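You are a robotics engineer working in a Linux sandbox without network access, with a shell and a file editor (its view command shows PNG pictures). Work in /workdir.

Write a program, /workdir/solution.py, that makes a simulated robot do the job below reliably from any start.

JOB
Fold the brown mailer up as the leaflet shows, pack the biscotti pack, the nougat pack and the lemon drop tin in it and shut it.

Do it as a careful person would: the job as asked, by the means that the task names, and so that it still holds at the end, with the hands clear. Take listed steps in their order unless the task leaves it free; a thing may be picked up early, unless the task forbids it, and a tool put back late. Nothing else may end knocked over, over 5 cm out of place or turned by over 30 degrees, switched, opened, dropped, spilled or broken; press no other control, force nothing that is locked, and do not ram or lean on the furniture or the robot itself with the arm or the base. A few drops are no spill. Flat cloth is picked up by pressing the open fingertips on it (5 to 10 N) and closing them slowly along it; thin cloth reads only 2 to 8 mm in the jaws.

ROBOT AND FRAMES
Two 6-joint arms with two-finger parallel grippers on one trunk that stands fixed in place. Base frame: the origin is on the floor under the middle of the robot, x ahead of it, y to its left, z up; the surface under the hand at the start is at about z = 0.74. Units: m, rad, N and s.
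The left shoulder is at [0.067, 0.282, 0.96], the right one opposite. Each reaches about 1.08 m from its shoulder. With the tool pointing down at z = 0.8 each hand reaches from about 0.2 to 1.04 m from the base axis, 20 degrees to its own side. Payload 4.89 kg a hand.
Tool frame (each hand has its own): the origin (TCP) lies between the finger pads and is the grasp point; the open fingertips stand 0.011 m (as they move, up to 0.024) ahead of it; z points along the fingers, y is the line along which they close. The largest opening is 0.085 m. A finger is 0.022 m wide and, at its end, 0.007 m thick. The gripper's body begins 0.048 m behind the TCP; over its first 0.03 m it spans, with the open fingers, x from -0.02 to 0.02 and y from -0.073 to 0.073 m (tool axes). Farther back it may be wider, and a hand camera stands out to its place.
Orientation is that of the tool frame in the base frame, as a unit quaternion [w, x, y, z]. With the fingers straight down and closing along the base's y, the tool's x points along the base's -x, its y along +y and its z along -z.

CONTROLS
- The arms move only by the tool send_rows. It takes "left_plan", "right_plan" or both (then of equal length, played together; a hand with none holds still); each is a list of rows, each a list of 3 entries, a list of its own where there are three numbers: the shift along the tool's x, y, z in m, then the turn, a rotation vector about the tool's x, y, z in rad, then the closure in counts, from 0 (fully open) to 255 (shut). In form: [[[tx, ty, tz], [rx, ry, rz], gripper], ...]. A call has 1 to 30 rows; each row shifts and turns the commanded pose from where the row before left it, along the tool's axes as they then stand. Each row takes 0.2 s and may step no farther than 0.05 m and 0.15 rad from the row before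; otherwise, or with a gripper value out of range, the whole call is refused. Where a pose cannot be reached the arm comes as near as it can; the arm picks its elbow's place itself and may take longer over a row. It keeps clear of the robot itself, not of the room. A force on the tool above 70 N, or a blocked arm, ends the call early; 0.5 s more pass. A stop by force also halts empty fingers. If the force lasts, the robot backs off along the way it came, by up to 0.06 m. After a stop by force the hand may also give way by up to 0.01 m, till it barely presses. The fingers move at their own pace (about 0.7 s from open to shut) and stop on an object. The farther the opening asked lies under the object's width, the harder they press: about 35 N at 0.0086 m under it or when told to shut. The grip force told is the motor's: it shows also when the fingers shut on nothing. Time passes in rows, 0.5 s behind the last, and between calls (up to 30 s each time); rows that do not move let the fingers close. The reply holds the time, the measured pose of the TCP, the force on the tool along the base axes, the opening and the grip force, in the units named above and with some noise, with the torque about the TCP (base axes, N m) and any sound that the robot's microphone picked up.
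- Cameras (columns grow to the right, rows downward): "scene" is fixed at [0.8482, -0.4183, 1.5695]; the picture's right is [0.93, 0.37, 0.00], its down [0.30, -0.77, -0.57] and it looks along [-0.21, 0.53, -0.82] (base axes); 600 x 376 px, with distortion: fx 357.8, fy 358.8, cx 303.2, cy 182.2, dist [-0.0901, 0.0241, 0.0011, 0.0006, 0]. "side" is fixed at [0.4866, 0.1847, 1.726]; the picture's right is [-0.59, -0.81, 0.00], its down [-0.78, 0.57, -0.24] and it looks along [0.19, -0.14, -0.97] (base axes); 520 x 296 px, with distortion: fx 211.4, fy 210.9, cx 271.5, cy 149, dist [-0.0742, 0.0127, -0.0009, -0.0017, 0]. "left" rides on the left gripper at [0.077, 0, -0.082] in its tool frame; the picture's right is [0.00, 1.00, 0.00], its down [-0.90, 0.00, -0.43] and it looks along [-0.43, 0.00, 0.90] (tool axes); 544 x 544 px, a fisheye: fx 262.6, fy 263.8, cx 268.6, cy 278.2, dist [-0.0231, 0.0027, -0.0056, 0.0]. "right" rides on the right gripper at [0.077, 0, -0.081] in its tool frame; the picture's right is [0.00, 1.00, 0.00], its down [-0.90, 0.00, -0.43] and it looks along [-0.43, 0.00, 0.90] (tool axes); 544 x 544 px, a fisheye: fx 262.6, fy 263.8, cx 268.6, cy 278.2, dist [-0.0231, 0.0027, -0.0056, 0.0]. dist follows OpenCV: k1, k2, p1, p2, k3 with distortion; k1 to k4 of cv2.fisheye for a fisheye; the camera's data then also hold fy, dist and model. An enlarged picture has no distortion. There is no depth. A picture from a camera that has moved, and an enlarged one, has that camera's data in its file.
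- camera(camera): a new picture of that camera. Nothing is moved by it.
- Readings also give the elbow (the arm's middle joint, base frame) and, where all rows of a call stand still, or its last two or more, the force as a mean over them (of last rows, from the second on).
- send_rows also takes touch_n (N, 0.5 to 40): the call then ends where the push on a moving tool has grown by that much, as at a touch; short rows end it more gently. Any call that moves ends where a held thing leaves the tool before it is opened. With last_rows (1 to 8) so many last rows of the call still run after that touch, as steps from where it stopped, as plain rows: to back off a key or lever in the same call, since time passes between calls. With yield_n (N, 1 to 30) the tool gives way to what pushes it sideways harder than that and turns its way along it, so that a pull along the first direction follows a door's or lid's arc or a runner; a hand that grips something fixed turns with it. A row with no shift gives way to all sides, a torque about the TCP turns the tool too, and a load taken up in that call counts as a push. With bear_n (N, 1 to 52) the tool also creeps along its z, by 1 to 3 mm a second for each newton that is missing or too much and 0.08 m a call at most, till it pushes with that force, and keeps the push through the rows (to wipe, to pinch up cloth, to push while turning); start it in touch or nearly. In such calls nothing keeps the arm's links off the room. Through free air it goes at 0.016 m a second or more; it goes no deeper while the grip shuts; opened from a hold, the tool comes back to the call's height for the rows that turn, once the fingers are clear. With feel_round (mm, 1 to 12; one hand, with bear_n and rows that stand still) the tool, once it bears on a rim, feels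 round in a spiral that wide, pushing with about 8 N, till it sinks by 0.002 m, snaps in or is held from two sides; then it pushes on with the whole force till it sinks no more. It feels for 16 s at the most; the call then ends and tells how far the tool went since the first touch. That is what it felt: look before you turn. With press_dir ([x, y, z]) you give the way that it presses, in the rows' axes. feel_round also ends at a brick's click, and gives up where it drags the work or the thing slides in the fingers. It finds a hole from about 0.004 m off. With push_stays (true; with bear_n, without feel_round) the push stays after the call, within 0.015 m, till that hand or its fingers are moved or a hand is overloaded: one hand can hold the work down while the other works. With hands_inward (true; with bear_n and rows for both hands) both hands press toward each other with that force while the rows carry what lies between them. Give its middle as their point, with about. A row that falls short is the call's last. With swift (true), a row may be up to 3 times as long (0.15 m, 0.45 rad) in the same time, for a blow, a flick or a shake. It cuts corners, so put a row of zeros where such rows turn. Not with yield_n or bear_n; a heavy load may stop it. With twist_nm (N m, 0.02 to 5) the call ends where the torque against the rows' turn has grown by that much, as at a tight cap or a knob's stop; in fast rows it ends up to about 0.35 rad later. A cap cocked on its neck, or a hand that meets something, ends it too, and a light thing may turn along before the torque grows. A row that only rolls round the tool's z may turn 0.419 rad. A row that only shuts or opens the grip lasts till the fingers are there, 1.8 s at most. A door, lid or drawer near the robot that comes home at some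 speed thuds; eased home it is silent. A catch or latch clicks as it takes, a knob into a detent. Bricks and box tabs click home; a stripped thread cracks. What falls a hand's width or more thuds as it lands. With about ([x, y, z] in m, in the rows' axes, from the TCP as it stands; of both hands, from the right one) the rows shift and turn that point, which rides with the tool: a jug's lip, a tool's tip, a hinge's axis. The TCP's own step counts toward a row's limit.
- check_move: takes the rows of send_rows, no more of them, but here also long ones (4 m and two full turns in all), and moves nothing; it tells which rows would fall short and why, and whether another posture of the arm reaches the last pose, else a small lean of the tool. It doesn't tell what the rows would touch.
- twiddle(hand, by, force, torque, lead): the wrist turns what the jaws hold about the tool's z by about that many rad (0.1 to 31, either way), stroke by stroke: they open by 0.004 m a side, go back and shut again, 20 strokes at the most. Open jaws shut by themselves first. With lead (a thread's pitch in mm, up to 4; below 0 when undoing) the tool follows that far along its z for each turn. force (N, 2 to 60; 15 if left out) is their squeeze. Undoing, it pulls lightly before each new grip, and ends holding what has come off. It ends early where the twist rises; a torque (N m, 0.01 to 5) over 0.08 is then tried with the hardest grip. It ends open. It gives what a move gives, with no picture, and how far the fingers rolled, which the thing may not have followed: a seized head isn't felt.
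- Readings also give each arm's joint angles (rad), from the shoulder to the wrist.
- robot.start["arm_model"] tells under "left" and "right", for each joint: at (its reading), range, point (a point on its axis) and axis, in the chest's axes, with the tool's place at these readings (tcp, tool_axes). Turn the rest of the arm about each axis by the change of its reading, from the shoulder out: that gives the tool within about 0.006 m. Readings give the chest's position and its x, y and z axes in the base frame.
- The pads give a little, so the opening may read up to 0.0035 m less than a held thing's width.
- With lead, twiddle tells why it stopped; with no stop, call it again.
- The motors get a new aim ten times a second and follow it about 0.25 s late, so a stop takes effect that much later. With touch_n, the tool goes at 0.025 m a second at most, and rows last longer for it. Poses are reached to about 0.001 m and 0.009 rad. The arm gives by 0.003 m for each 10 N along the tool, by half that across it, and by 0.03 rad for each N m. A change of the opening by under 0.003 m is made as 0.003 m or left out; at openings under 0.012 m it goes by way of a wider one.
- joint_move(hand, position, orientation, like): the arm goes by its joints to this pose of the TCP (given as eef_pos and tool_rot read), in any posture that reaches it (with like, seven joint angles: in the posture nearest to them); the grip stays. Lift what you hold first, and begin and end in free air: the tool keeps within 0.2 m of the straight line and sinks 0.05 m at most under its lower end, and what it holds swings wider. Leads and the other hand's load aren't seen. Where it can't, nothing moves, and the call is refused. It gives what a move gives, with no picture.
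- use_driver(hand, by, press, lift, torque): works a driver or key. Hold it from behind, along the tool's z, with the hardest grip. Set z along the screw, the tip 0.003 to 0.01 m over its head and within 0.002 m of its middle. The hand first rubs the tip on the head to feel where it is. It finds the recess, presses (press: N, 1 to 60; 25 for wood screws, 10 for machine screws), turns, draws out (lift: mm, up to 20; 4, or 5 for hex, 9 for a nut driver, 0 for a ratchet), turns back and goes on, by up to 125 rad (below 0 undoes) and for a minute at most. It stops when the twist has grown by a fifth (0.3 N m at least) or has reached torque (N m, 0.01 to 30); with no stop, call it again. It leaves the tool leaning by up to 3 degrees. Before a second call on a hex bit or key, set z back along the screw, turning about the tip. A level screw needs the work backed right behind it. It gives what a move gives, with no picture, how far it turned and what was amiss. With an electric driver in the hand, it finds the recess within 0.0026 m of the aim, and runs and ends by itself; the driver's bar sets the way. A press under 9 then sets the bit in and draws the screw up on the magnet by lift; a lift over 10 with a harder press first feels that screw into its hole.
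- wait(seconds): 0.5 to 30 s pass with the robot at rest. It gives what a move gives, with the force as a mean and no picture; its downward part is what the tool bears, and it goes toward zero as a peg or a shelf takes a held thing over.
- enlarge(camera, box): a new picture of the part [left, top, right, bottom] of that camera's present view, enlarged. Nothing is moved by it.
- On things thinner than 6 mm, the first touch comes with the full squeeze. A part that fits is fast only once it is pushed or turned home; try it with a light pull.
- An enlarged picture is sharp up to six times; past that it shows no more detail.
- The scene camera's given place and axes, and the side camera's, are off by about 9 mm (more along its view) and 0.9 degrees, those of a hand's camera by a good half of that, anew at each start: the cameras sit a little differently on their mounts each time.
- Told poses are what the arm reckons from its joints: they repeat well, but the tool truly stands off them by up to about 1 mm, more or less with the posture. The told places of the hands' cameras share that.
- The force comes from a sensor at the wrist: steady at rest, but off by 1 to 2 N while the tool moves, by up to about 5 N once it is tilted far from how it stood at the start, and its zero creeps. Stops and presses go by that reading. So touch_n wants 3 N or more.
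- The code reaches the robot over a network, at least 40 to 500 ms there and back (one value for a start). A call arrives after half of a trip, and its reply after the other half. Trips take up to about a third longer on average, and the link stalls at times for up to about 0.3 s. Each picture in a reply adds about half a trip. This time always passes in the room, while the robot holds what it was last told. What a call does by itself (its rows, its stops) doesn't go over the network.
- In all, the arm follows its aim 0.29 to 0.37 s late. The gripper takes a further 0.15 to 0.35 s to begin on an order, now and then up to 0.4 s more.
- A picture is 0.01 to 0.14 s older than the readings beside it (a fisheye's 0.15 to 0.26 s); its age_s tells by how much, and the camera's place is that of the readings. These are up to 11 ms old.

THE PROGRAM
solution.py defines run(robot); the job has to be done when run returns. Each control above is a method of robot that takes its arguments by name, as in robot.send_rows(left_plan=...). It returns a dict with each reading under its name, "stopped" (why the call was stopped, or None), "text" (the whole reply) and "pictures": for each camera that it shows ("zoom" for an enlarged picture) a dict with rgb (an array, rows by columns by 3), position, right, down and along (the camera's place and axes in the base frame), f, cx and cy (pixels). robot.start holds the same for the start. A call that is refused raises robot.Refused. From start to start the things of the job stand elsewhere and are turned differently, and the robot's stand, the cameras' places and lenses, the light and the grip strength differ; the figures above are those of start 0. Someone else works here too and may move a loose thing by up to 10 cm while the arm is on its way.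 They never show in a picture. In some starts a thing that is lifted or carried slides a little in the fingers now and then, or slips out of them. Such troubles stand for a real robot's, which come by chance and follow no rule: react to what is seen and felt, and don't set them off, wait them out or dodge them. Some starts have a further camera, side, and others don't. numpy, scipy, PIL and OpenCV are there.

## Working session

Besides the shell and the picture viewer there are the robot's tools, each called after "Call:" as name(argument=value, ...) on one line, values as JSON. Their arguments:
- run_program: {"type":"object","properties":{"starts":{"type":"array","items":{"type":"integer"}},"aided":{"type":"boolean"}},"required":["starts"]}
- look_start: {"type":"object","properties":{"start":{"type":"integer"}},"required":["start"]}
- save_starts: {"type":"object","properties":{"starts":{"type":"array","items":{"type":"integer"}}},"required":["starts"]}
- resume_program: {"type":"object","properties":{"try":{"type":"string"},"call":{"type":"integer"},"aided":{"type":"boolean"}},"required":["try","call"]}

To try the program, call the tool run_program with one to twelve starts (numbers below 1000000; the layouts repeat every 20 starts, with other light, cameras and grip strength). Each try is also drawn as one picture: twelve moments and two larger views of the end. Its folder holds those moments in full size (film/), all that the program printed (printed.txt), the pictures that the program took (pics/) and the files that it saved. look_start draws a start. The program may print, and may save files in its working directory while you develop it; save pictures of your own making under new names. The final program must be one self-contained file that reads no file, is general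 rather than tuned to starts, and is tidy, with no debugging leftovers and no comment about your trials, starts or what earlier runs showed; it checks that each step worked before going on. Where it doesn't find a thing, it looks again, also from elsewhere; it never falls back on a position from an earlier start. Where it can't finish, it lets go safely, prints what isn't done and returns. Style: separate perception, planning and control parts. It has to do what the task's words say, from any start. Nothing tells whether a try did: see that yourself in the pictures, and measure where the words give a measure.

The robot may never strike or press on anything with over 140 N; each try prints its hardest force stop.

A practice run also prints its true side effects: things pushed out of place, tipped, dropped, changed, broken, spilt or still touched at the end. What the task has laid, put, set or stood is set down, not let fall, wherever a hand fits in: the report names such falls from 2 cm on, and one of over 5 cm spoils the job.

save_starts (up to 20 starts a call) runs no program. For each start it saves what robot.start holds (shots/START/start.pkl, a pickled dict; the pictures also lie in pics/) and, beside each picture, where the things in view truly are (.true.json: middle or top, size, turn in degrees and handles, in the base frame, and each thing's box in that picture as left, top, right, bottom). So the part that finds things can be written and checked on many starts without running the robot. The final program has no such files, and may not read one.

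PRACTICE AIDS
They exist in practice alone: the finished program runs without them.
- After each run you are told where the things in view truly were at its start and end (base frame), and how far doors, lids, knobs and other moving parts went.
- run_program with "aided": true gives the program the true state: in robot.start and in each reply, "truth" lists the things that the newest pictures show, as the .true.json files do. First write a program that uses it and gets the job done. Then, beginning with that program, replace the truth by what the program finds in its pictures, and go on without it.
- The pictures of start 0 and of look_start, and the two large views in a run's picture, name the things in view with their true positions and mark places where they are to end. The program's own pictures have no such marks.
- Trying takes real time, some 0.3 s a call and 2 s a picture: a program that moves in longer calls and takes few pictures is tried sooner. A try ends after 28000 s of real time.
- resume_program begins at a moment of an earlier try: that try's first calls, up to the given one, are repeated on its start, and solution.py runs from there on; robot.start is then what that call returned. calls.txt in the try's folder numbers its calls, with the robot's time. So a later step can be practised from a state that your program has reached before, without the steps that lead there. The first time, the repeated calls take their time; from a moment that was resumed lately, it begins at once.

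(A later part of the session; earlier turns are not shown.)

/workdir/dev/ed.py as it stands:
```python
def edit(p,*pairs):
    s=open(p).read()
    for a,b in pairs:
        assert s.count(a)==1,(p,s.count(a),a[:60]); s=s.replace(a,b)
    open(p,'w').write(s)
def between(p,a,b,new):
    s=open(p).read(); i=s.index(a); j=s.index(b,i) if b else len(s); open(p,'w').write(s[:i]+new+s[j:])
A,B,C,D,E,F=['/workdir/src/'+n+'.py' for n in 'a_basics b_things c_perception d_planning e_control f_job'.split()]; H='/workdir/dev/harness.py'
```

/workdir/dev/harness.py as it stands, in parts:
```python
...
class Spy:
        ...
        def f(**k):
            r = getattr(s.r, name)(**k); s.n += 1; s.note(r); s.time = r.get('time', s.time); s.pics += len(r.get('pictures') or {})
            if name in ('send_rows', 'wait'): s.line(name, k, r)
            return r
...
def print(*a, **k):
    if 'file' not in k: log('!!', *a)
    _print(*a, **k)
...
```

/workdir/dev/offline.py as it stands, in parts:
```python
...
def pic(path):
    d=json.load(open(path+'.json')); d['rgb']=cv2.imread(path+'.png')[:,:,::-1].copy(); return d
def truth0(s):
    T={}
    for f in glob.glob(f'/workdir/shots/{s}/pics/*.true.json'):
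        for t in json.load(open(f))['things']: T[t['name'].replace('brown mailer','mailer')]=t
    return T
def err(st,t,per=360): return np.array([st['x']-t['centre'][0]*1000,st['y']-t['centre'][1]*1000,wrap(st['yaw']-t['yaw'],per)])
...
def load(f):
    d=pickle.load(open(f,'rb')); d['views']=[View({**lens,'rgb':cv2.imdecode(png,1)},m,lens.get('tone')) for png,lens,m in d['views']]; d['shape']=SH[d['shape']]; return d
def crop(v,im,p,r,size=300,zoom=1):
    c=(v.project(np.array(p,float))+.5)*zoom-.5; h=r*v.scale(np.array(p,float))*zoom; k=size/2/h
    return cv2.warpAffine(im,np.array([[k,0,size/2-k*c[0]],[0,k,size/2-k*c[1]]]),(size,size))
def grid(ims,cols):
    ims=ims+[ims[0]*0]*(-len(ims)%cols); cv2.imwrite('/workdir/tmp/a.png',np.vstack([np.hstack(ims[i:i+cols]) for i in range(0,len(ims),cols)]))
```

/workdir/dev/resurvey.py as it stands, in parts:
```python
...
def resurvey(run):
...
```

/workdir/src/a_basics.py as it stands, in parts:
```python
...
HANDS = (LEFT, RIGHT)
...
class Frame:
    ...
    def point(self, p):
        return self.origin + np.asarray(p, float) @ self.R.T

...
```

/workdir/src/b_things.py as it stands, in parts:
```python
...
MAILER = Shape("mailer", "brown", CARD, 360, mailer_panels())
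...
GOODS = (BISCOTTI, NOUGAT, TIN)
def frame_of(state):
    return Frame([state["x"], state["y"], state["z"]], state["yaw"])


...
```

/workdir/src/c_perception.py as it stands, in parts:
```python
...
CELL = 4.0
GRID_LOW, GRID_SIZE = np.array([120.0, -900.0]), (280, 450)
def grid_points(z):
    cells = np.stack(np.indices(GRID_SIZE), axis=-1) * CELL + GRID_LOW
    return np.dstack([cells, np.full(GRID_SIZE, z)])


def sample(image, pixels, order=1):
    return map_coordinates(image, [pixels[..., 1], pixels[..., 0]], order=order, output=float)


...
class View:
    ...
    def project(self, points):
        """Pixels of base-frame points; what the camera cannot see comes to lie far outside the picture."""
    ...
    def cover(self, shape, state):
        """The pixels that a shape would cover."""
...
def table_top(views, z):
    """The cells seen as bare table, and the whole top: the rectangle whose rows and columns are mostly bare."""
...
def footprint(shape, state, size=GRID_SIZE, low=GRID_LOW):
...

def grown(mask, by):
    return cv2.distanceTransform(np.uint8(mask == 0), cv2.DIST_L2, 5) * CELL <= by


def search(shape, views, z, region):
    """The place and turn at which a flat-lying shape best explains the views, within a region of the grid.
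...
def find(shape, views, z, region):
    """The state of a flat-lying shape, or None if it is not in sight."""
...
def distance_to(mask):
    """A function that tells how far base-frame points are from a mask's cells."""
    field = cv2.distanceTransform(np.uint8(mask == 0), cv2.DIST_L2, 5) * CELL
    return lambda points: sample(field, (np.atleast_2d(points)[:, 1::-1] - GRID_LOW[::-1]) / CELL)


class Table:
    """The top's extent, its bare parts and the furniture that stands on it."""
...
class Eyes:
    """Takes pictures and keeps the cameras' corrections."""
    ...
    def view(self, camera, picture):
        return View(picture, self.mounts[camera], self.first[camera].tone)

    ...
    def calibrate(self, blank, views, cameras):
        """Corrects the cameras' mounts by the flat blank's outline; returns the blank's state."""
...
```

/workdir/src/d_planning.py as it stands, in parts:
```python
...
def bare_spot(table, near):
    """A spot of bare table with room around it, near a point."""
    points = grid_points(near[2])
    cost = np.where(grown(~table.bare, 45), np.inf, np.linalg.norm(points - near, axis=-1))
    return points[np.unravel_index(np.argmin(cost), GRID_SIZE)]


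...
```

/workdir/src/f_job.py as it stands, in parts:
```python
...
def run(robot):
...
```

Call:
save_starts(starts=[300,301,302,303,304,305,306,307,308,309,310,311,312,313,314,315,316,317,318,319])

```text
shots/300: start.pkl, pics/000_scene.true.json, pics/000_right.true.json, pics/000_left.true.json, pics/000_side.true.json
shots/301: start.pkl, pics/000_scene.true.json, pics/000_right.true.json, pics/000_left.true.json, pics/000_side.true.json
shots/302: start.pkl, pics/000_scene.true.json, pics/000_right.true.json, pics/000_left.true.json, pics/000_side.true.json
shots/303: start.pkl, pics/000_scene.true.json, pics/000_right.true.json, pics/000_left.true.json, pics/000_side.true.json
shots/304: start.pkl, pics/000_scene.true.json, pics/000_right.true.json, pics/000_left.true.json, pics/000_side.true.json
shots/305: start.pkl, pics/000_scene.true.json, pics/000_right.true.json, pics/000_left.true.json, pics/000_side.true.json
shots/306: start.pkl, pics/000_scene.true.json, pics/000_right.true.json, pics/000_left.true.json, pics/000_side.true.json
shots/307: start.pkl, pics/000_scene.true.json, pics/000_right.true.json, pics/000_left.true.json, pics/000_side.true.json
shots/308: start.pkl, pics/000_scene.true.json, pics/000_right.true.json, pics/000_left.true.json, pics/000_side.true.json
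shots/309: start.pkl, pics/000_scene.true.json, pics/000_right.true.json, pics/000_left.true.json, pics/000_side.true.json
shots/310: start.pkl, pics/000_scene.true.json, pics/000_right.true.json, pics/000_left.true.json, pics/000_side.true.json
shots/311: start.pkl, pics/000_scene.true.json, pics/000_right.true.json, pics/000_left.true.json, pics/000_side.true.json
shots/312: start.pkl, pics/000_scene.true.json, pics/000_right.true.json, pics/000_left.true.json, pics/000_side.true.json
shots/313: start.pkl, pics/000_scene.true.json, pics/000_right.true.json, pics/000_left.true.json, pics/000_side.true.json
shots/314: start.pkl, pics/000_scene.true.json, pics/000_right.true.json, pics/000_left.true.json, pics/000_side.true.json
shots/315: start.pkl, pics/000_scene.true.json, pics/000_right.true.json, pics/000_left.true.json, pics/000_side.true.json
shots/316: start.pkl, pics/000_scene.true.json, pics/000_right.true.json, pics/000_left.true.json, pics/000_side.true.json
shots/317: start.pkl, pics/000_scene.true.json, pics/000_right.true.json, pics/000_left.true.json, pics/000_side.true.json
shots/318: start.pkl, pics/000_scene.true.json, pics/000_right.true.json, pics/000_left.true.json, pics/000_side.true.json
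shots/319: start.pkl, pics/000_scene.true.json, pics/000_right.true.json, pics/000_left.true.json, pics/000_side.true.json
```

Call:
save_starts(starts=[320,321,322,323,324,325,326,327,328,329,330,331,332,333,334,335,336,337,338,339])

```text
shots/320: start.pkl, pics/000_scene.true.json, pics/000_right.true.json, pics/000_left.true.json, pics/000_side.true.json
shots/321: start.pkl, pics/000_scene.true.json, pics/000_right.true.json, pics/000_left.true.json, pics/000_side.true.json
shots/322: start.pkl, pics/000_scene.true.json, pics/000_right.true.json, pics/000_left.true.json, pics/000_side.true.json
shots/323: start.pkl, pics/000_scene.true.json, pics/000_right.true.json, pics/000_left.true.json, pics/000_side.true.json
shots/324: start.pkl, pics/000_scene.true.json, pics/000_right.true.json, pics/000_left.true.json, pics/000_side.true.json
shots/325: start.pkl, pics/000_scene.true.json, pics/000_right.true.json, pics/000_left.true.json, pics/000_side.true.json
shots/326: start.pkl, pics/000_scene.true.json, pics/000_right.true.json, pics/000_left.true.json, pics/000_side.true.json
shots/327: start.pkl, pics/000_scene.true.json, pics/000_right.true.json, pics/000_left.true.json, pics/000_side.true.json
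shots/328: start.pkl, pics/000_scene.true.json, pics/000_right.true.json, pics/000_left.true.json, pics/000_side.true.json
shots/329: start.pkl, pics/000_scene.true.json, pics/000_right.true.json, pics/000_left.true.json, pics/000_side.true.json
shots/330: start.pkl, pics/000_scene.true.json, pics/000_right.true.json, pics/000_left.true.json, pics/000_side.true.json
shots/331: start.pkl, pics/000_scene.true.json, pics/000_right.true.json, pics/000_left.true.json, pics/000_side.true.json
shots/332: start.pkl, pics/000_scene.true.json, pics/000_right.true.json, pics/000_left.true.json, pics/000_side.true.json
shots/333: start.pkl, pics/000_scene.true.json, pics/000_right.true.json, pics/000_left.true.json, pics/000_side.true.json
shots/334: start.pkl, pics/000_scene.true.json, pics/000_right.true.json, pics/000_left.true.json, pics/000_side.true.json
shots/335: start.pkl, pics/000_scene.true.json, pics/000_right.true.json, pics/000_left.true.json, pics/000_side.true.json
shots/336: start.pkl, pics/000_scene.true.json, pics/000_right.true.json, pics/000_left.true.json, pics/000_side.true.json
shots/337: start.pkl, pics/000_scene.true.json, pics/000_right.true.json, pics/000_left.true.json, pics/000_side.true.json
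shots/338: start.pkl, pics/000_scene.true.json, pics/000_right.true.json, pics/000_left.true.json, pics/000_side.true.json
shots/339: start.pkl, pics/000_scene.true.json, pics/000_right.true.json, pics/000_left.true.json, pics/000_side.true.json
```

Call:
save_starts(starts=[340,341,342,343,344,345,346,347,348,349,350,351,352,353,354,355,356,357,358,359])

```text
shots/340: start.pkl, pics/000_scene.true.json, pics/000_right.true.json, pics/000_left.true.json, pics/000_side.true.json
shots/341: start.pkl, pics/000_scene.true.json, pics/000_right.true.json, pics/000_left.true.json, pics/000_side.true.json
shots/342: start.pkl, pics/000_scene.true.json, pics/000_right.true.json, pics/000_left.true.json, pics/000_side.true.json
shots/343: start.pkl, pics/000_scene.true.json, pics/000_right.true.json, pics/000_left.true.json, pics/000_side.true.json
shots/344: start.pkl, pics/000_scene.true.json, pics/000_right.true.json, pics/000_left.true.json, pics/000_side.true.json
shots/345: start.pkl, pics/000_scene.true.json, pics/000_right.true.json, pics/000_left.true.json, pics/000_side.true.json
shots/346: start.pkl, pics/000_scene.true.json, pics/000_right.true.json, pics/000_left.true.json, pics/000_side.true.json
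shots/347: start.pkl, pics/000_scene.true.json, pics/000_right.true.json, pics/000_left.true.json, pics/000_side.true.json
shots/348: start.pkl, pics/000_scene.true.json, pics/000_right.true.json, pics/000_left.true.json, pics/000_side.true.json
shots/349: start.pkl, pics/000_scene.true.json, pics/000_right.true.json, pics/000_left.true.json, pics/000_side.true.json
shots/350: start.pkl, pics/000_scene.true.json, pics/000_right.true.json, pics/000_left.true.json, pics/000_side.true.json
shots/351: start.pkl, pics/000_scene.true.json, pics/000_right.true.json, pics/000_left.true.json, pics/000_side.true.json
shots/352: start.pkl, pics/000_scene.true.json, pics/000_right.true.json, pics/000_left.true.json, pics/000_side.true.json
shots/353: start.pkl, pics/000_scene.true.json, pics/000_right.true.json, pics/000_left.true.json, pics/000_side.true.json
shots/354: start.pkl, pics/000_scene.true.json, pics/000_right.true.json, pics/000_left.true.json, pics/000_side.true.json
shots/355: start.pkl, pics/000_scene.true.json, pics/000_right.true.json, pics/000_left.true.json, pics/000_side.true.json
shots/356: start.pkl, pics/000_scene.true.json, pics/000_right.true.json, pics/000_left.true.json, pics/000_side.true.json
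shots/357: start.pkl, pics/000_scene.true.json, pics/000_right.true.json, pics/000_left.true.json, pics/000_side.true.json
shots/358: start.pkl, pics/000_scene.true.json, pics/000_right.true.json, pics/000_left.true.json, pics/000_side.true.json
shots/359: start.pkl, pics/000_scene.true.json, pics/000_right.true.json, pics/000_left.true.json, pics/000_side.true.json
```

```bash
cd /workdir && cat > dev/colours.py <<'E'
"""colours.py : perception on all saved starts"""
exec(open('/workdir/dev/resurvey.py').read())
from multiprocessing import Pool
ref={int(f.split('start')[1][:-4])%20:f.split('survey_')[1][:-4] for f in sorted(glob.glob('/workdir/tmp/survey_*'))}
def one(s):
    class R: start=pickle.load(open(f'/workdir/shots/{s}/start.pkl','rb'))
    e=Eyes(R); views=[e.first[h] for h in HANDS]; T=truth0(s); out=[]; stats={}
    stats['score']=search(MAILER,views,740,grown(table_top(views,740)[1],60))[0]
    b=find(MAILER,views,740,grown(table_top(views,740)[1],60))
    if b is None or np.abs(err(b,T['mailer'])).max()>20: return s,['blank '+str(b and err(b,T['mailer']))],stats
    t0=resurvey(ref[s%20])[0]; t=Table(views,740,b); spot=bare_spot(t,frame_of(b).point(45*Y)-200*Y)
    stats['spot']=distance_to(~t0.bare)(spot)[0]
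    try: b=e.calibrate(b,list(e.first.values()),list(e.first))
    except Trouble: return s,['calibration'],stats
    for c,v in e.first.items():
        m=cv2.erode(v.cover(MAILER,b),np.ones((5,5)))>0; own,bare=(m&v.colours['brown']).sum(),(m&v.table).sum()
        if c in e.fixed: m&=v.lens['rgb'][...,0].astype(int)-v.lens['rgb'][...,2]>35
        else: m&=v.lens['rgb'].sum(2)>210
        if m.sum()>1500: stats['brown '+c]=own/m.sum()
        if c in HANDS:
            px=v.project(grid_points(740)[~grown(~t0.bare,25)]); lit=sample(v.lens['rgb'].sum(2),px,0)>230; lit&=px[:,1]<310
            if lit.sum()>500: stats['table '+c]=sample(v.table,px[lit],0).mean()
    for sh in GOODS:
        g=find(sh,views,740,t0.top&~t0.fixed); tr=T[sh.name]; p=np.array(tr['centre'])*1000
        seen=any(np.hypot(*(v.project(p)-272))<235 and v.project(p)[1]<290 for v in views)
        if g and np.abs(err(g,tr,sh.period)[:2]).max()>14: out.append(f'{sh.name[:3]} WRONG')
        elif not g and seen: out.append(f'{sh.name[:3]} unseen {search(sh,views,740,t0.top&~t0.fixed)[0]:.2f}')
    return s,out,stats
cv2.setNumThreads(1)
with Pool(2) as p: res=p.map(one,sorted(int(f.split('/')[-2]) for f in glob.glob('/workdir/shots/*/start.pkl')))
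print([(s,o) for s,o,_ in res if o])
for k in sorted({k for r in res for k in r[2]}): print(k,[(round(float(v),2),s) for v,s in sorted((r[2][k],r[0]) for r in res if k in r[2])[:5]])
E
time python3 dev/colours.py
```

```text
[(309, ['lem unseen 0.70'])]
brown left [(0.96, 313), (0.96, 356), (0.96, 11), (0.97, 218), (0.97, 308)]
brown right [(0.96, 333), (0.97, 353), (0.98, 213), (0.98, 341), (0.98, 216)]
brown scene [(0.98, 311), (0.99, 219), (1.0, 308), (1.0, 18), (1.0, 216)]
brown side [(0.98, 348), (0.99, 329), (0.99, 336), (0.99, 356), (0.99, 309)]
score [(1.15, 312), (1.17, 205), (1.18, 212), (1.19, 325), (1.19, 332)]
spot [(29.58, 353), (30.36, 200), (31.96, 205), (31.96, 340), (33.6, 304)]
table left [(0.98, 5), (0.98, 313), (0.98, 352), (0.99, 351), (0.99, 211)]
table right [(0.98, 359), (0.98, 332), (0.99, 353), (0.99, 219), (0.99, 335)]<string>:213: RuntimeWarning: overflow encountered in multiply
<string>:293: RuntimeWarning: overflow encountered in multiply

real	1m46.986s
user	3m19.939s
sys	0m4.521s
```

```bash
cd /workdir && python3 - <<'E'
exec(open('/workdir/dev/ed.py').read())
edit(C,('''def grown(mask, by):
    return cv2.distanceTransform(np.uint8(mask == 0), cv2.DIST_L2, 5) * CELL <= by
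''','''def distances(mask):
    return np.minimum(cv2.distanceTransform(np.uint8(mask == 0), cv2.DIST_L2, 5), sum(GRID_SIZE)) * CELL


def grown(mask, by):
    return distances(mask) <= by
'''),('''    field = cv2.distanceTransform(np.uint8(mask == 0), cv2.DIST_L2, 5) * CELL
''','''    field = distances(mask)
'''))
E
cat > dev/scores.py <<'E'
exec(open('/workdir/dev/resurvey.py').read())
from multiprocessing import Pool
def one(run):
    d=f'/workdir/runs/{run}/pics/'
    class R: start={'pictures':{h:pic(d+'000_'+h) for h in HANDS}}
    eyes=Eyes(R); fs=sorted(glob.glob(d+'*.png')); k=next(i for i,f in enumerate(fs) if 'zoom' in f)
    views=[eyes.view(f.split('_')[-1][:-4],pic(f[:-4])) for f in fs[k-6:k-2]]
    _,blank,goods=resurvey(run); eyes.calibrate(blank,views,HANDS); t=Table(views,740,blank); region=t.top&~t.fixed
    return run[9:],[search(s,views,740,region)[0] for s in GOODS],[search(s,views,740,region&~grown(footprint(s,goods[s]),25))[0] for s in GOODS]
cv2.setNumThreads(1)
with Pool(2) as p: res=p.map(one,[f.split('survey_')[1][:-4] for f in sorted(glob.glob('/workdir/tmp/survey_*'))])
for k,s in enumerate(GOODS): print(s.name,'true',[(round(float(v),2),r) for v,r in sorted((r[1][k],r[0]) for r in res)[:4]],'false',[(round(float(v),2),r) for v,r in sorted((r[2][k],r[0]) for r in res)[-3:]])
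E
python3 dev/scores.py; python3 - <<'E'
exec(open('/workdir/dev/offline.py').read())
class R: start=pickle.load(open('/workdir/shots/309/start.pkl','rb'))
v=Eyes(R).first['right']; p=np.array(truth0(309)['lemon drop tin']['centre'])*1000; print(v.tone,v.project(p))
m=np.uint8(np.dstack([v.table,v.colours['cream'],v.colours['gold']]))*255
grid([crop(v,v.lens['rgb'][:,:,::-1].copy(),p,90),crop(v,m,p,90)],2)
E
```

```text
biscotti pack true [(1.21, '1008'), (1.21, '209'), (1.21, '208'), (1.22, '1011')] false [(0.22, '226'), (0.22, '233'), (0.22, '233')]
nougat pack true [(0.85, '206'), (1.06, '1018'), (1.09, '205'), (1.11, '219')] false [(0.37, '1002'), (0.37, '1001'), (0.37, '222')]
lemon drop tin true [(0.89, '1001'), (0.89, '233'), (0.9, '233'), (0.94, '213')] false [(0.86, '230'), (0.88, '209'), (1.0, '1012')]
[np.float32(-0.11373623), np.float32(0.018204454), np.float32(6.1070366)] [246.2 193.6]
```

View /workdir/tmp/a.png

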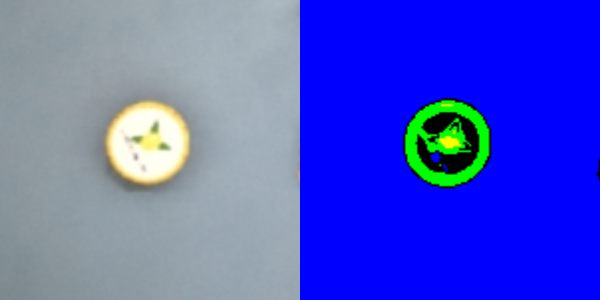

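```bash
cd /workdir && ls src && wc -l src/* && cat dev/scores.py && cat dev/colours.py
```

```text
a_basics.py
b_things.py
c_perception.py
d_planning.py
e_control.py
f_job.py
  138 src/a_basics.py
   99 src/b_things.py
  350 src/c_perception.py
  309 src/d_planning.py
  182 src/e_control.py
  680 src/f_job.py
 1758 total
exec(open('/workdir/dev/resurvey.py').read())
from multiprocessing import Pool
def one(run):
    d=f'/workdir/runs/{run}/pics/'
    class R: start={'pictures':{h:pic(d+'000_'+h) for h in HANDS}}
    eyes=Eyes(R); fs=sorted(glob.glob(d+'*.png')); k=next(i for i,f in enumerate(fs) if 'zoom' in f)
    views=[eyes.view(f.split('_')[-1][:-4],pic(f[:-4])) for f in fs[k-6:k-2]]
    _,blank,goods=resurvey(run); eyes.calibrate(blank,views,HANDS); t=Table(views,740,blank); region=t.top&~t.fixed
    return run[9:],[search(s,views,740,region)[0] for s in GOODS],[search(s,views,740,region&~grown(footprint(s,goods[s]),25))[0] for s in GOODS]
cv2.setNumThreads(1)
with Pool(2) as p: res=p.map(one,[f.split('survey_')[1][:-4] for f in sorted(glob.glob('/workdir/tmp/survey_*'))])
for k,s in enumerate(GOODS): print(s.name,'true',[(round(float(v),2),r) for v,r in sorted((r[1][k],r[0]) for r in res)[:4]],'false',[(round(float(v),2),r) for v,r in sorted((r[2][k],r[0]) for r in res)[-3:]])
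"""colours.py : perception on all saved starts"""
exec(open('/workdir/dev/resurvey.py').read())
from multiprocessing import Pool
ref={int(f.split('start')[1][:-4])%20:f.split('survey_')[1][:-4] for f in sorted(glob.glob('/workdir/tmp/survey_*'))}
def one(s):
    class R: start=pickle.load(open(f'/workdir/shots/{s}/start.pkl','rb'))
    e=Eyes(R); views=[e.first[h] for h in HANDS]; T=truth0(s); out=[]; stats={}
    stats['score']=search(MAILER,views,740,grown(table_top(views,740)[1],60))[0]
    b=find(MAILER,views,740,grown(table_top(views,740)[1],60))
    if b is None or np.abs(err(b,T['mailer'])).max()>20: return s,['blank '+str(b and err(b,T['mailer']))],stats
    t0=resurvey(ref[s%20])[0]; t=Table(views,740,b); spot=bare_spot(t,frame_of(b).point(45*Y)-200*Y)
    stats['spot']=distance_to(~t0.bare)(spot)[0]
    try: b=e.calibrate(b,list(e.first.values()),list(e.first))
    except Trouble: return s,['calibration'],stats
    for c,v in e.first.items():
        m=cv2.erode(v.cover(MAILER,b),np.ones((5,5)))>0; own,bare=(m&v.colours['brown']).sum(),(m&v.table).sum()
        if c in e.fixed: m&=v.lens['rgb'][...,0].astype(int)-v.lens['rgb'][...,2]>35
        else: m&=v.lens['rgb'].sum(2)>210
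        if m.sum()>1500: stats['brown '+c]=own/m.sum()
        if c in HANDS:
            px=v.project(grid_points(740)[~grown(~t0.bare,25)]); lit=sample(v.lens['rgb'].sum(2),px,0)>230; lit&=px[:,1]<310
            if lit.sum()>500: stats['table '+c]=sample(v.table,px[lit],0).mean()
    for sh in GOODS:
        g=find(sh,views,740,t0.top&~t0.fixed); tr=T[sh.name]; p=np.array(tr['centre'])*1000
        seen=any(np.hypot(*(v.project(p)-272))<235 and v.project(p)[1]<290 for v in views)
        if g and np.abs(err(g,tr,sh.period)[:2]).max()>14: out.append(f'{sh.name[:3]} WRONG')
        elif not g and seen: out.append(f'{sh.name[:3]} unseen {search(sh,views,740,t0.top&~t0.fixed)[0]:.2f}')
    return s,out,stats
cv2.setNumThreads(1)
with Pool(2) as p: res=p.map(one,sorted(int(f.split('/')[-2]) for f in glob.glob('/workdir/shots/*/start.pkl')))
print([(s,o) for s,o,_ in res if o])
for k in sorted({k for r in res for k in r[2]}): print(k,[(round(float(v),2),s) for v,s in sorted((r[2][k],r[0]) for r in res if k in r[2])[:5]])
```

```bash
cd /workdir && cat dev/ed.py && cat dev/build.py
```

```text
def edit(p,*pairs):
    s=open(p).read()
    for a,b in pairs:
        assert s.count(a)==1,(p,s.count(a),a[:60]); s=s.replace(a,b)
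    open(p,'w').write(s)
def between(p,a,b,new):
    s=open(p).read(); i=s.index(a); j=s.index(b,i) if b else len(s); open(p,'w').write(s[:i]+new+s[j:])
A,B,C,D,E,F=['/workdir/src/'+n+'.py' for n in 'a_basics b_things c_perception d_planning e_control f_job'.split()]; H='/workdir/dev/harness.py'
"""build.py final | [first=K run=NNN] [last=K] [tries=N] [noside=1] [keep=0] [hook=file]"""
import sys,glob
src=''.join(open(f).read() for f in sorted(glob.glob('/workdir/src/*.py')))
if sys.argv[1:]!=['final']:
    a=dict(x.split('=') for x in sys.argv[1:]); state=None; first=int(a.get('first',0))
    if first:
        run=glob.glob(f"/workdir/runs/{a['run']}*")[0]; n,state=open(f'{run}/ck_{first}.txt').read().split(); print('resume',run.split('/')[-1],'call',n)
    src+=open('/workdir/dev/harness.py').read()+f"FIRST, LAST, TRIES, NO_SIDE, KEEP, HOOKS = {first}, {a.get('last',99)}, {a.get('tries',1)}, {a.get('noside',0)}, {a.get('keep',1)}, {{}}\nSTATE = {state!r}\n"
    if 'hook' in a: src+=open(a['hook']).read()
open('/workdir/solution.py','w').write(src); compile(src,'solution.py','exec'); print(src.count('\n'),'lines')
```

```bash
cd /workdir && cat src/a_basics.py src/b_things.py
```

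```text
"""Folds the brown mailer, packs two packs and a tin in it and shuts it.

Lengths are in millimetres and angles in degrees. The mailer's frame has its origin under the middle
of the base, x along the length (to the robot's right at the workplace) and y toward the lid.
"""
import itertools
import re
from contextlib import suppress
from functools import partial

import cv2
import numpy as np
from scipy.ndimage import map_coordinates
from scipy.spatial.transform import Rotation

# ======================================================================================================
# Geometry
# ======================================================================================================

X, Y, Z = np.eye(3)
LEFT, RIGHT = "left", "right"
HANDS = (LEFT, RIGHT)
SIDE = {LEFT: -1.0, RIGHT: 1.0}
OPEN, SHUT = 85.0, 0.0


class Trouble(Exception):
    """A step did not work out."""


def require(condition, what):
    if not condition:
        raise Trouble(what)


def unit(v):
    v = np.asarray(v, float)
    return v / np.linalg.norm(v, axis=-1, keepdims=True)


def sin(deg):
    return np.sin(np.radians(deg))


def cos(deg):
    return np.cos(np.radians(deg))


def tan(deg):
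    return np.tan(np.radians(deg))


def heading(v):
    return np.degrees(np.arctan2(v[1], v[0]))


def turn(axis, deg):
    x, y, z = unit(axis)
    cross = np.array([[0, -z, y], [z, 0, -x], [-y, x, 0]])
    return np.eye(3) + sin(deg) * cross + (1 - cos(deg)) * cross @ cross


def wrap(deg, period=360.0):
    return (deg + period / 2) % period - period / 2


def steps(a, b, size):
    """Values from just after a up to b, at most `size` apart."""
    return np.linspace(a, b, max(1, int(np.ceil(abs(b - a) / size))) + 1)[1:]


def other(hand):
    return RIGHT if hand == LEFT else LEFT


def axes(fingers, camera):
    """Tool axes with z along `fingers` and x, the camera's side, nearest to `camera`."""
    z = unit(fingers)
    x = unit(np.asarray(camera, float) - z * np.dot(camera, z))
    return np.column_stack([x, np.cross(z, x), z])


def leaning(toward, deg):
    """The direction of fingers that point down while the hand leans toward a side."""
    return -cos(deg) * Z - sin(deg) * unit(toward)


def tip_ahead(opening):
    """How far the fingertips stand ahead of the TCP at this opening."""
    return 11.0 + 0.935 * (np.sqrt(57.1 ** 2 - (opening / 2 - 4.9) ** 2) - 43.0)


class Pose:
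    """The TCP's place, the tool's axes and the jaws' opening, in the base frame."""

    def __init__(self, p, R, opening):
        self.p, self.R, self.opening = np.array(p, float), np.array(R, float), float(opening)

    def shifted(self, by):
        return Pose(self.p + by, self.R, self.opening)

    def backed(self, by):
        return self.shifted(-by * self.R[:, 2])

    def opened(self, opening):
        return Pose(self.p, self.R, opening)

    def tip(self):
        return self.p + self.R[:, 2] * tip_ahead(self.opening)

    def sole(self):
        """The height of the lower pad's tip."""
        return self.tip()[2] - abs(self.R[2, 1]) * self.opening / 2

    def near(self, pose, distance, deg):
        return np.linalg.norm(self.p - pose.p) <= distance and np.trace(self.R.T @ pose.R) >= 1 + 2 * cos(deg)


class Frame:
    """An upright frame."""

    def __init__(self, origin, yaw):
        self.origin, self.yaw, self.R = np.array(origin, float), float(yaw), turn(Z, yaw)

    def point(self, p):
        return self.origin + np.asarray(p, float) @ self.R.T

    def local(self, p):
        return (np.asarray(p, float) - self.origin) @ self.R

    def pose(self, at, R, opening=SHUT, finger=(0, 0, 0)):
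        """The pose that puts a spot of the hand (tool axes, from between the fingertips) at a place."""
        R = self.R @ R
        return Pose(self.point(at) - R @ (np.array(finger, float) + tip_ahead(opening) * Z), R, opening)

    def near(self, frame, distance, deg, period=360.0):
        return (np.linalg.norm((self.origin - frame.origin)[:2]) <= distance
                and abs(wrap(self.yaw - frame.yaw, period)) <= deg)


# ======================================================================================================
# The things of the job
# ======================================================================================================

CARD, WALL, HALF_X, HALF_Y, LID_LENGTH = 2.8, 57.7, 98.2, 54.0, 104.7


class Shape:
    """Convex panels of one thickness, hinged to each other.

    Each panel is (name, parent, a point of its hinge, its direction from there, outline), all lying flat.
    A state is a dict with x, y, z, yaw and the fold angles under the panels' names.
    `period` is the turn after which the shape looks the same again.
    """

    def __init__(self, name, colour, thickness, period, panels):
        self.name, self.colour, self.thickness, self.period, self.panels = name, colour, thickness, period, panels
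        self.outlines = [np.array(panel[4], float) for panel in panels]
        self.length, self.width = np.ptp(np.vstack(self.outlines), axis=0)
        rims, normals, owners = [], [], []
        for k, outline in enumerate(self.outlines):
            for a, b in zip(outline, np.roll(outline, -1, axis=0)):
                normal = unit([b[1] - a[1], a[0] - b[0]])
                normal *= np.sign(normal @ (a - outline.mean(axis=0)))
                count = max(1, int(np.linalg.norm(b - a) / 5))
                rims += [[*(a + (b - a) * (i + 0.5) / count), 0] for i in range(count)]
                normals += [[*normal, 0]] * count
                owners += [k] * count
        self.rim, self.normal, self.owner = np.array(rims), np.array(normals), np.array(owners)

    def placing(self, state):
        """Each panel's turn and shift from the flat drawing to the base frame."""
        placed = {None: (turn(Z, state["yaw"]), np.array([state["x"], state["y"], state["z"]]))}
        for name, parent, hinge, out, _ in self.panels:
            R, shift = placed[parent]
            if parent:
                fold, pivot = turn([out[1], -out[0], 0], state.get(name, 0.0)), np.array([*hinge, self.thickness / 2])
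                R, shift = R @ fold, shift + R @ (pivot - fold @ pivot)
            placed[name] = R, shift
        return [np.array(part) for part in zip(*(placed[panel[0]] for panel in self.panels))]

    def place(self, state, points, owners):
        turns, shifts = self.placing(state)
        return np.einsum("nij,nj->ni", turns[owners], points) + shifts[owners]


def mailer_panels():
    def panel(name, parent, hinge, out, outline):
        across = np.abs(out[::-1])
        return name, parent, hinge, out, [np.add(hinge, np.multiply(out, u) + across * v) for u, v in outline]

    def mirrored(half):
        return half + [(u, -v) for u, v in half[::-1]]

    wall = mirrored([(0, 94.8), (WALL, 94.8)])
    lid_y = HALF_Y + WALL
    panels = [panel("base", None, (0, -HALF_Y), (0, 1), mirrored([(0, HALF_X), (2 * HALF_Y, HALF_X)])),
              panel("front", "base", (0, -HALF_Y), (0, -1), wall),
              panel("back", "base", (0, HALF_Y), (0, 1), wall),
              panel("lid", "back", (0, lid_y), (0, 1), mirrored([(0, 86.9), (LID_LENGTH, 86.9)])),
              panel("tuck", "lid", (0, lid_y + LID_LENGTH), (0, 1), mirrored([(0, 82), (33, 82), (46, 76), (51, 62)]))]
    ear = [(0, 3), (0, 56), (26, 54), (50, 40), (50, 5)]
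    wing = [(0, 2), (15, 7), (33, 23), (49, 48), (49, 80), (0, 98)]
    for hand, s in SIDE.items():
        panels += [
            panel(hand + " front ear", "front", (s * 94.8, -HALF_Y), (s, 0), [(u, -v) for u, v in ear]),
            panel(hand + " back ear", "back", (s * 94.8, HALF_Y), (s, 0), ear),
            panel(hand + " wing", "lid", (s * 86.9, lid_y), (s, 0), wing),
            panel(hand + " outer", "base", (s * HALF_X, 0), (s, 0), mirrored([(0, 52.6), (58, 52.6)])),
            panel(hand + " top", hand + " outer", (s * (HALF_X + 58), 0), (s, 0), mirrored([(0, 52), (7, 52)])),
            panel(hand + " inner", hand + " top", (s * (HALF_X + 65), 0), (s, 0), mirrored([(0, 50), (56.3, 48)]))]
    return panels


def pack_shape(name, colour, length, width, height):
    outline = np.array([(1, 1), (-1, 1), (-1, -1), (1, -1)]) * [length / 2, width / 2]
    return Shape(name, colour, height, 180, [("body", None, None, None, outline)])


def tin_shape(colour):
    outline = [(23 * cos(deg), 23 * sin(deg)) for deg in range(0, 360, 10)]
    return Shape("lemon drop tin", colour, 21, 4, [("body", None, None, None, outline)])


MAILER = Shape("mailer", "brown", CARD, 360, mailer_panels())
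BISCOTTI = pack_shape("biscotti pack", "red", 115, 38, 22)
NOUGAT = pack_shape("nougat pack", "blue", 115, 30, 18)
TIN, TIN_RIM = tin_shape("cream"), tin_shape("gold")
GOODS = (BISCOTTI, NOUGAT, TIN)


def frame_of(state):
    return Frame([state["x"], state["y"], state["z"]], state["yaw"])


def state_of(frame):
    return dict(zip("xyz", frame.origin), yaw=frame.yaw)
```

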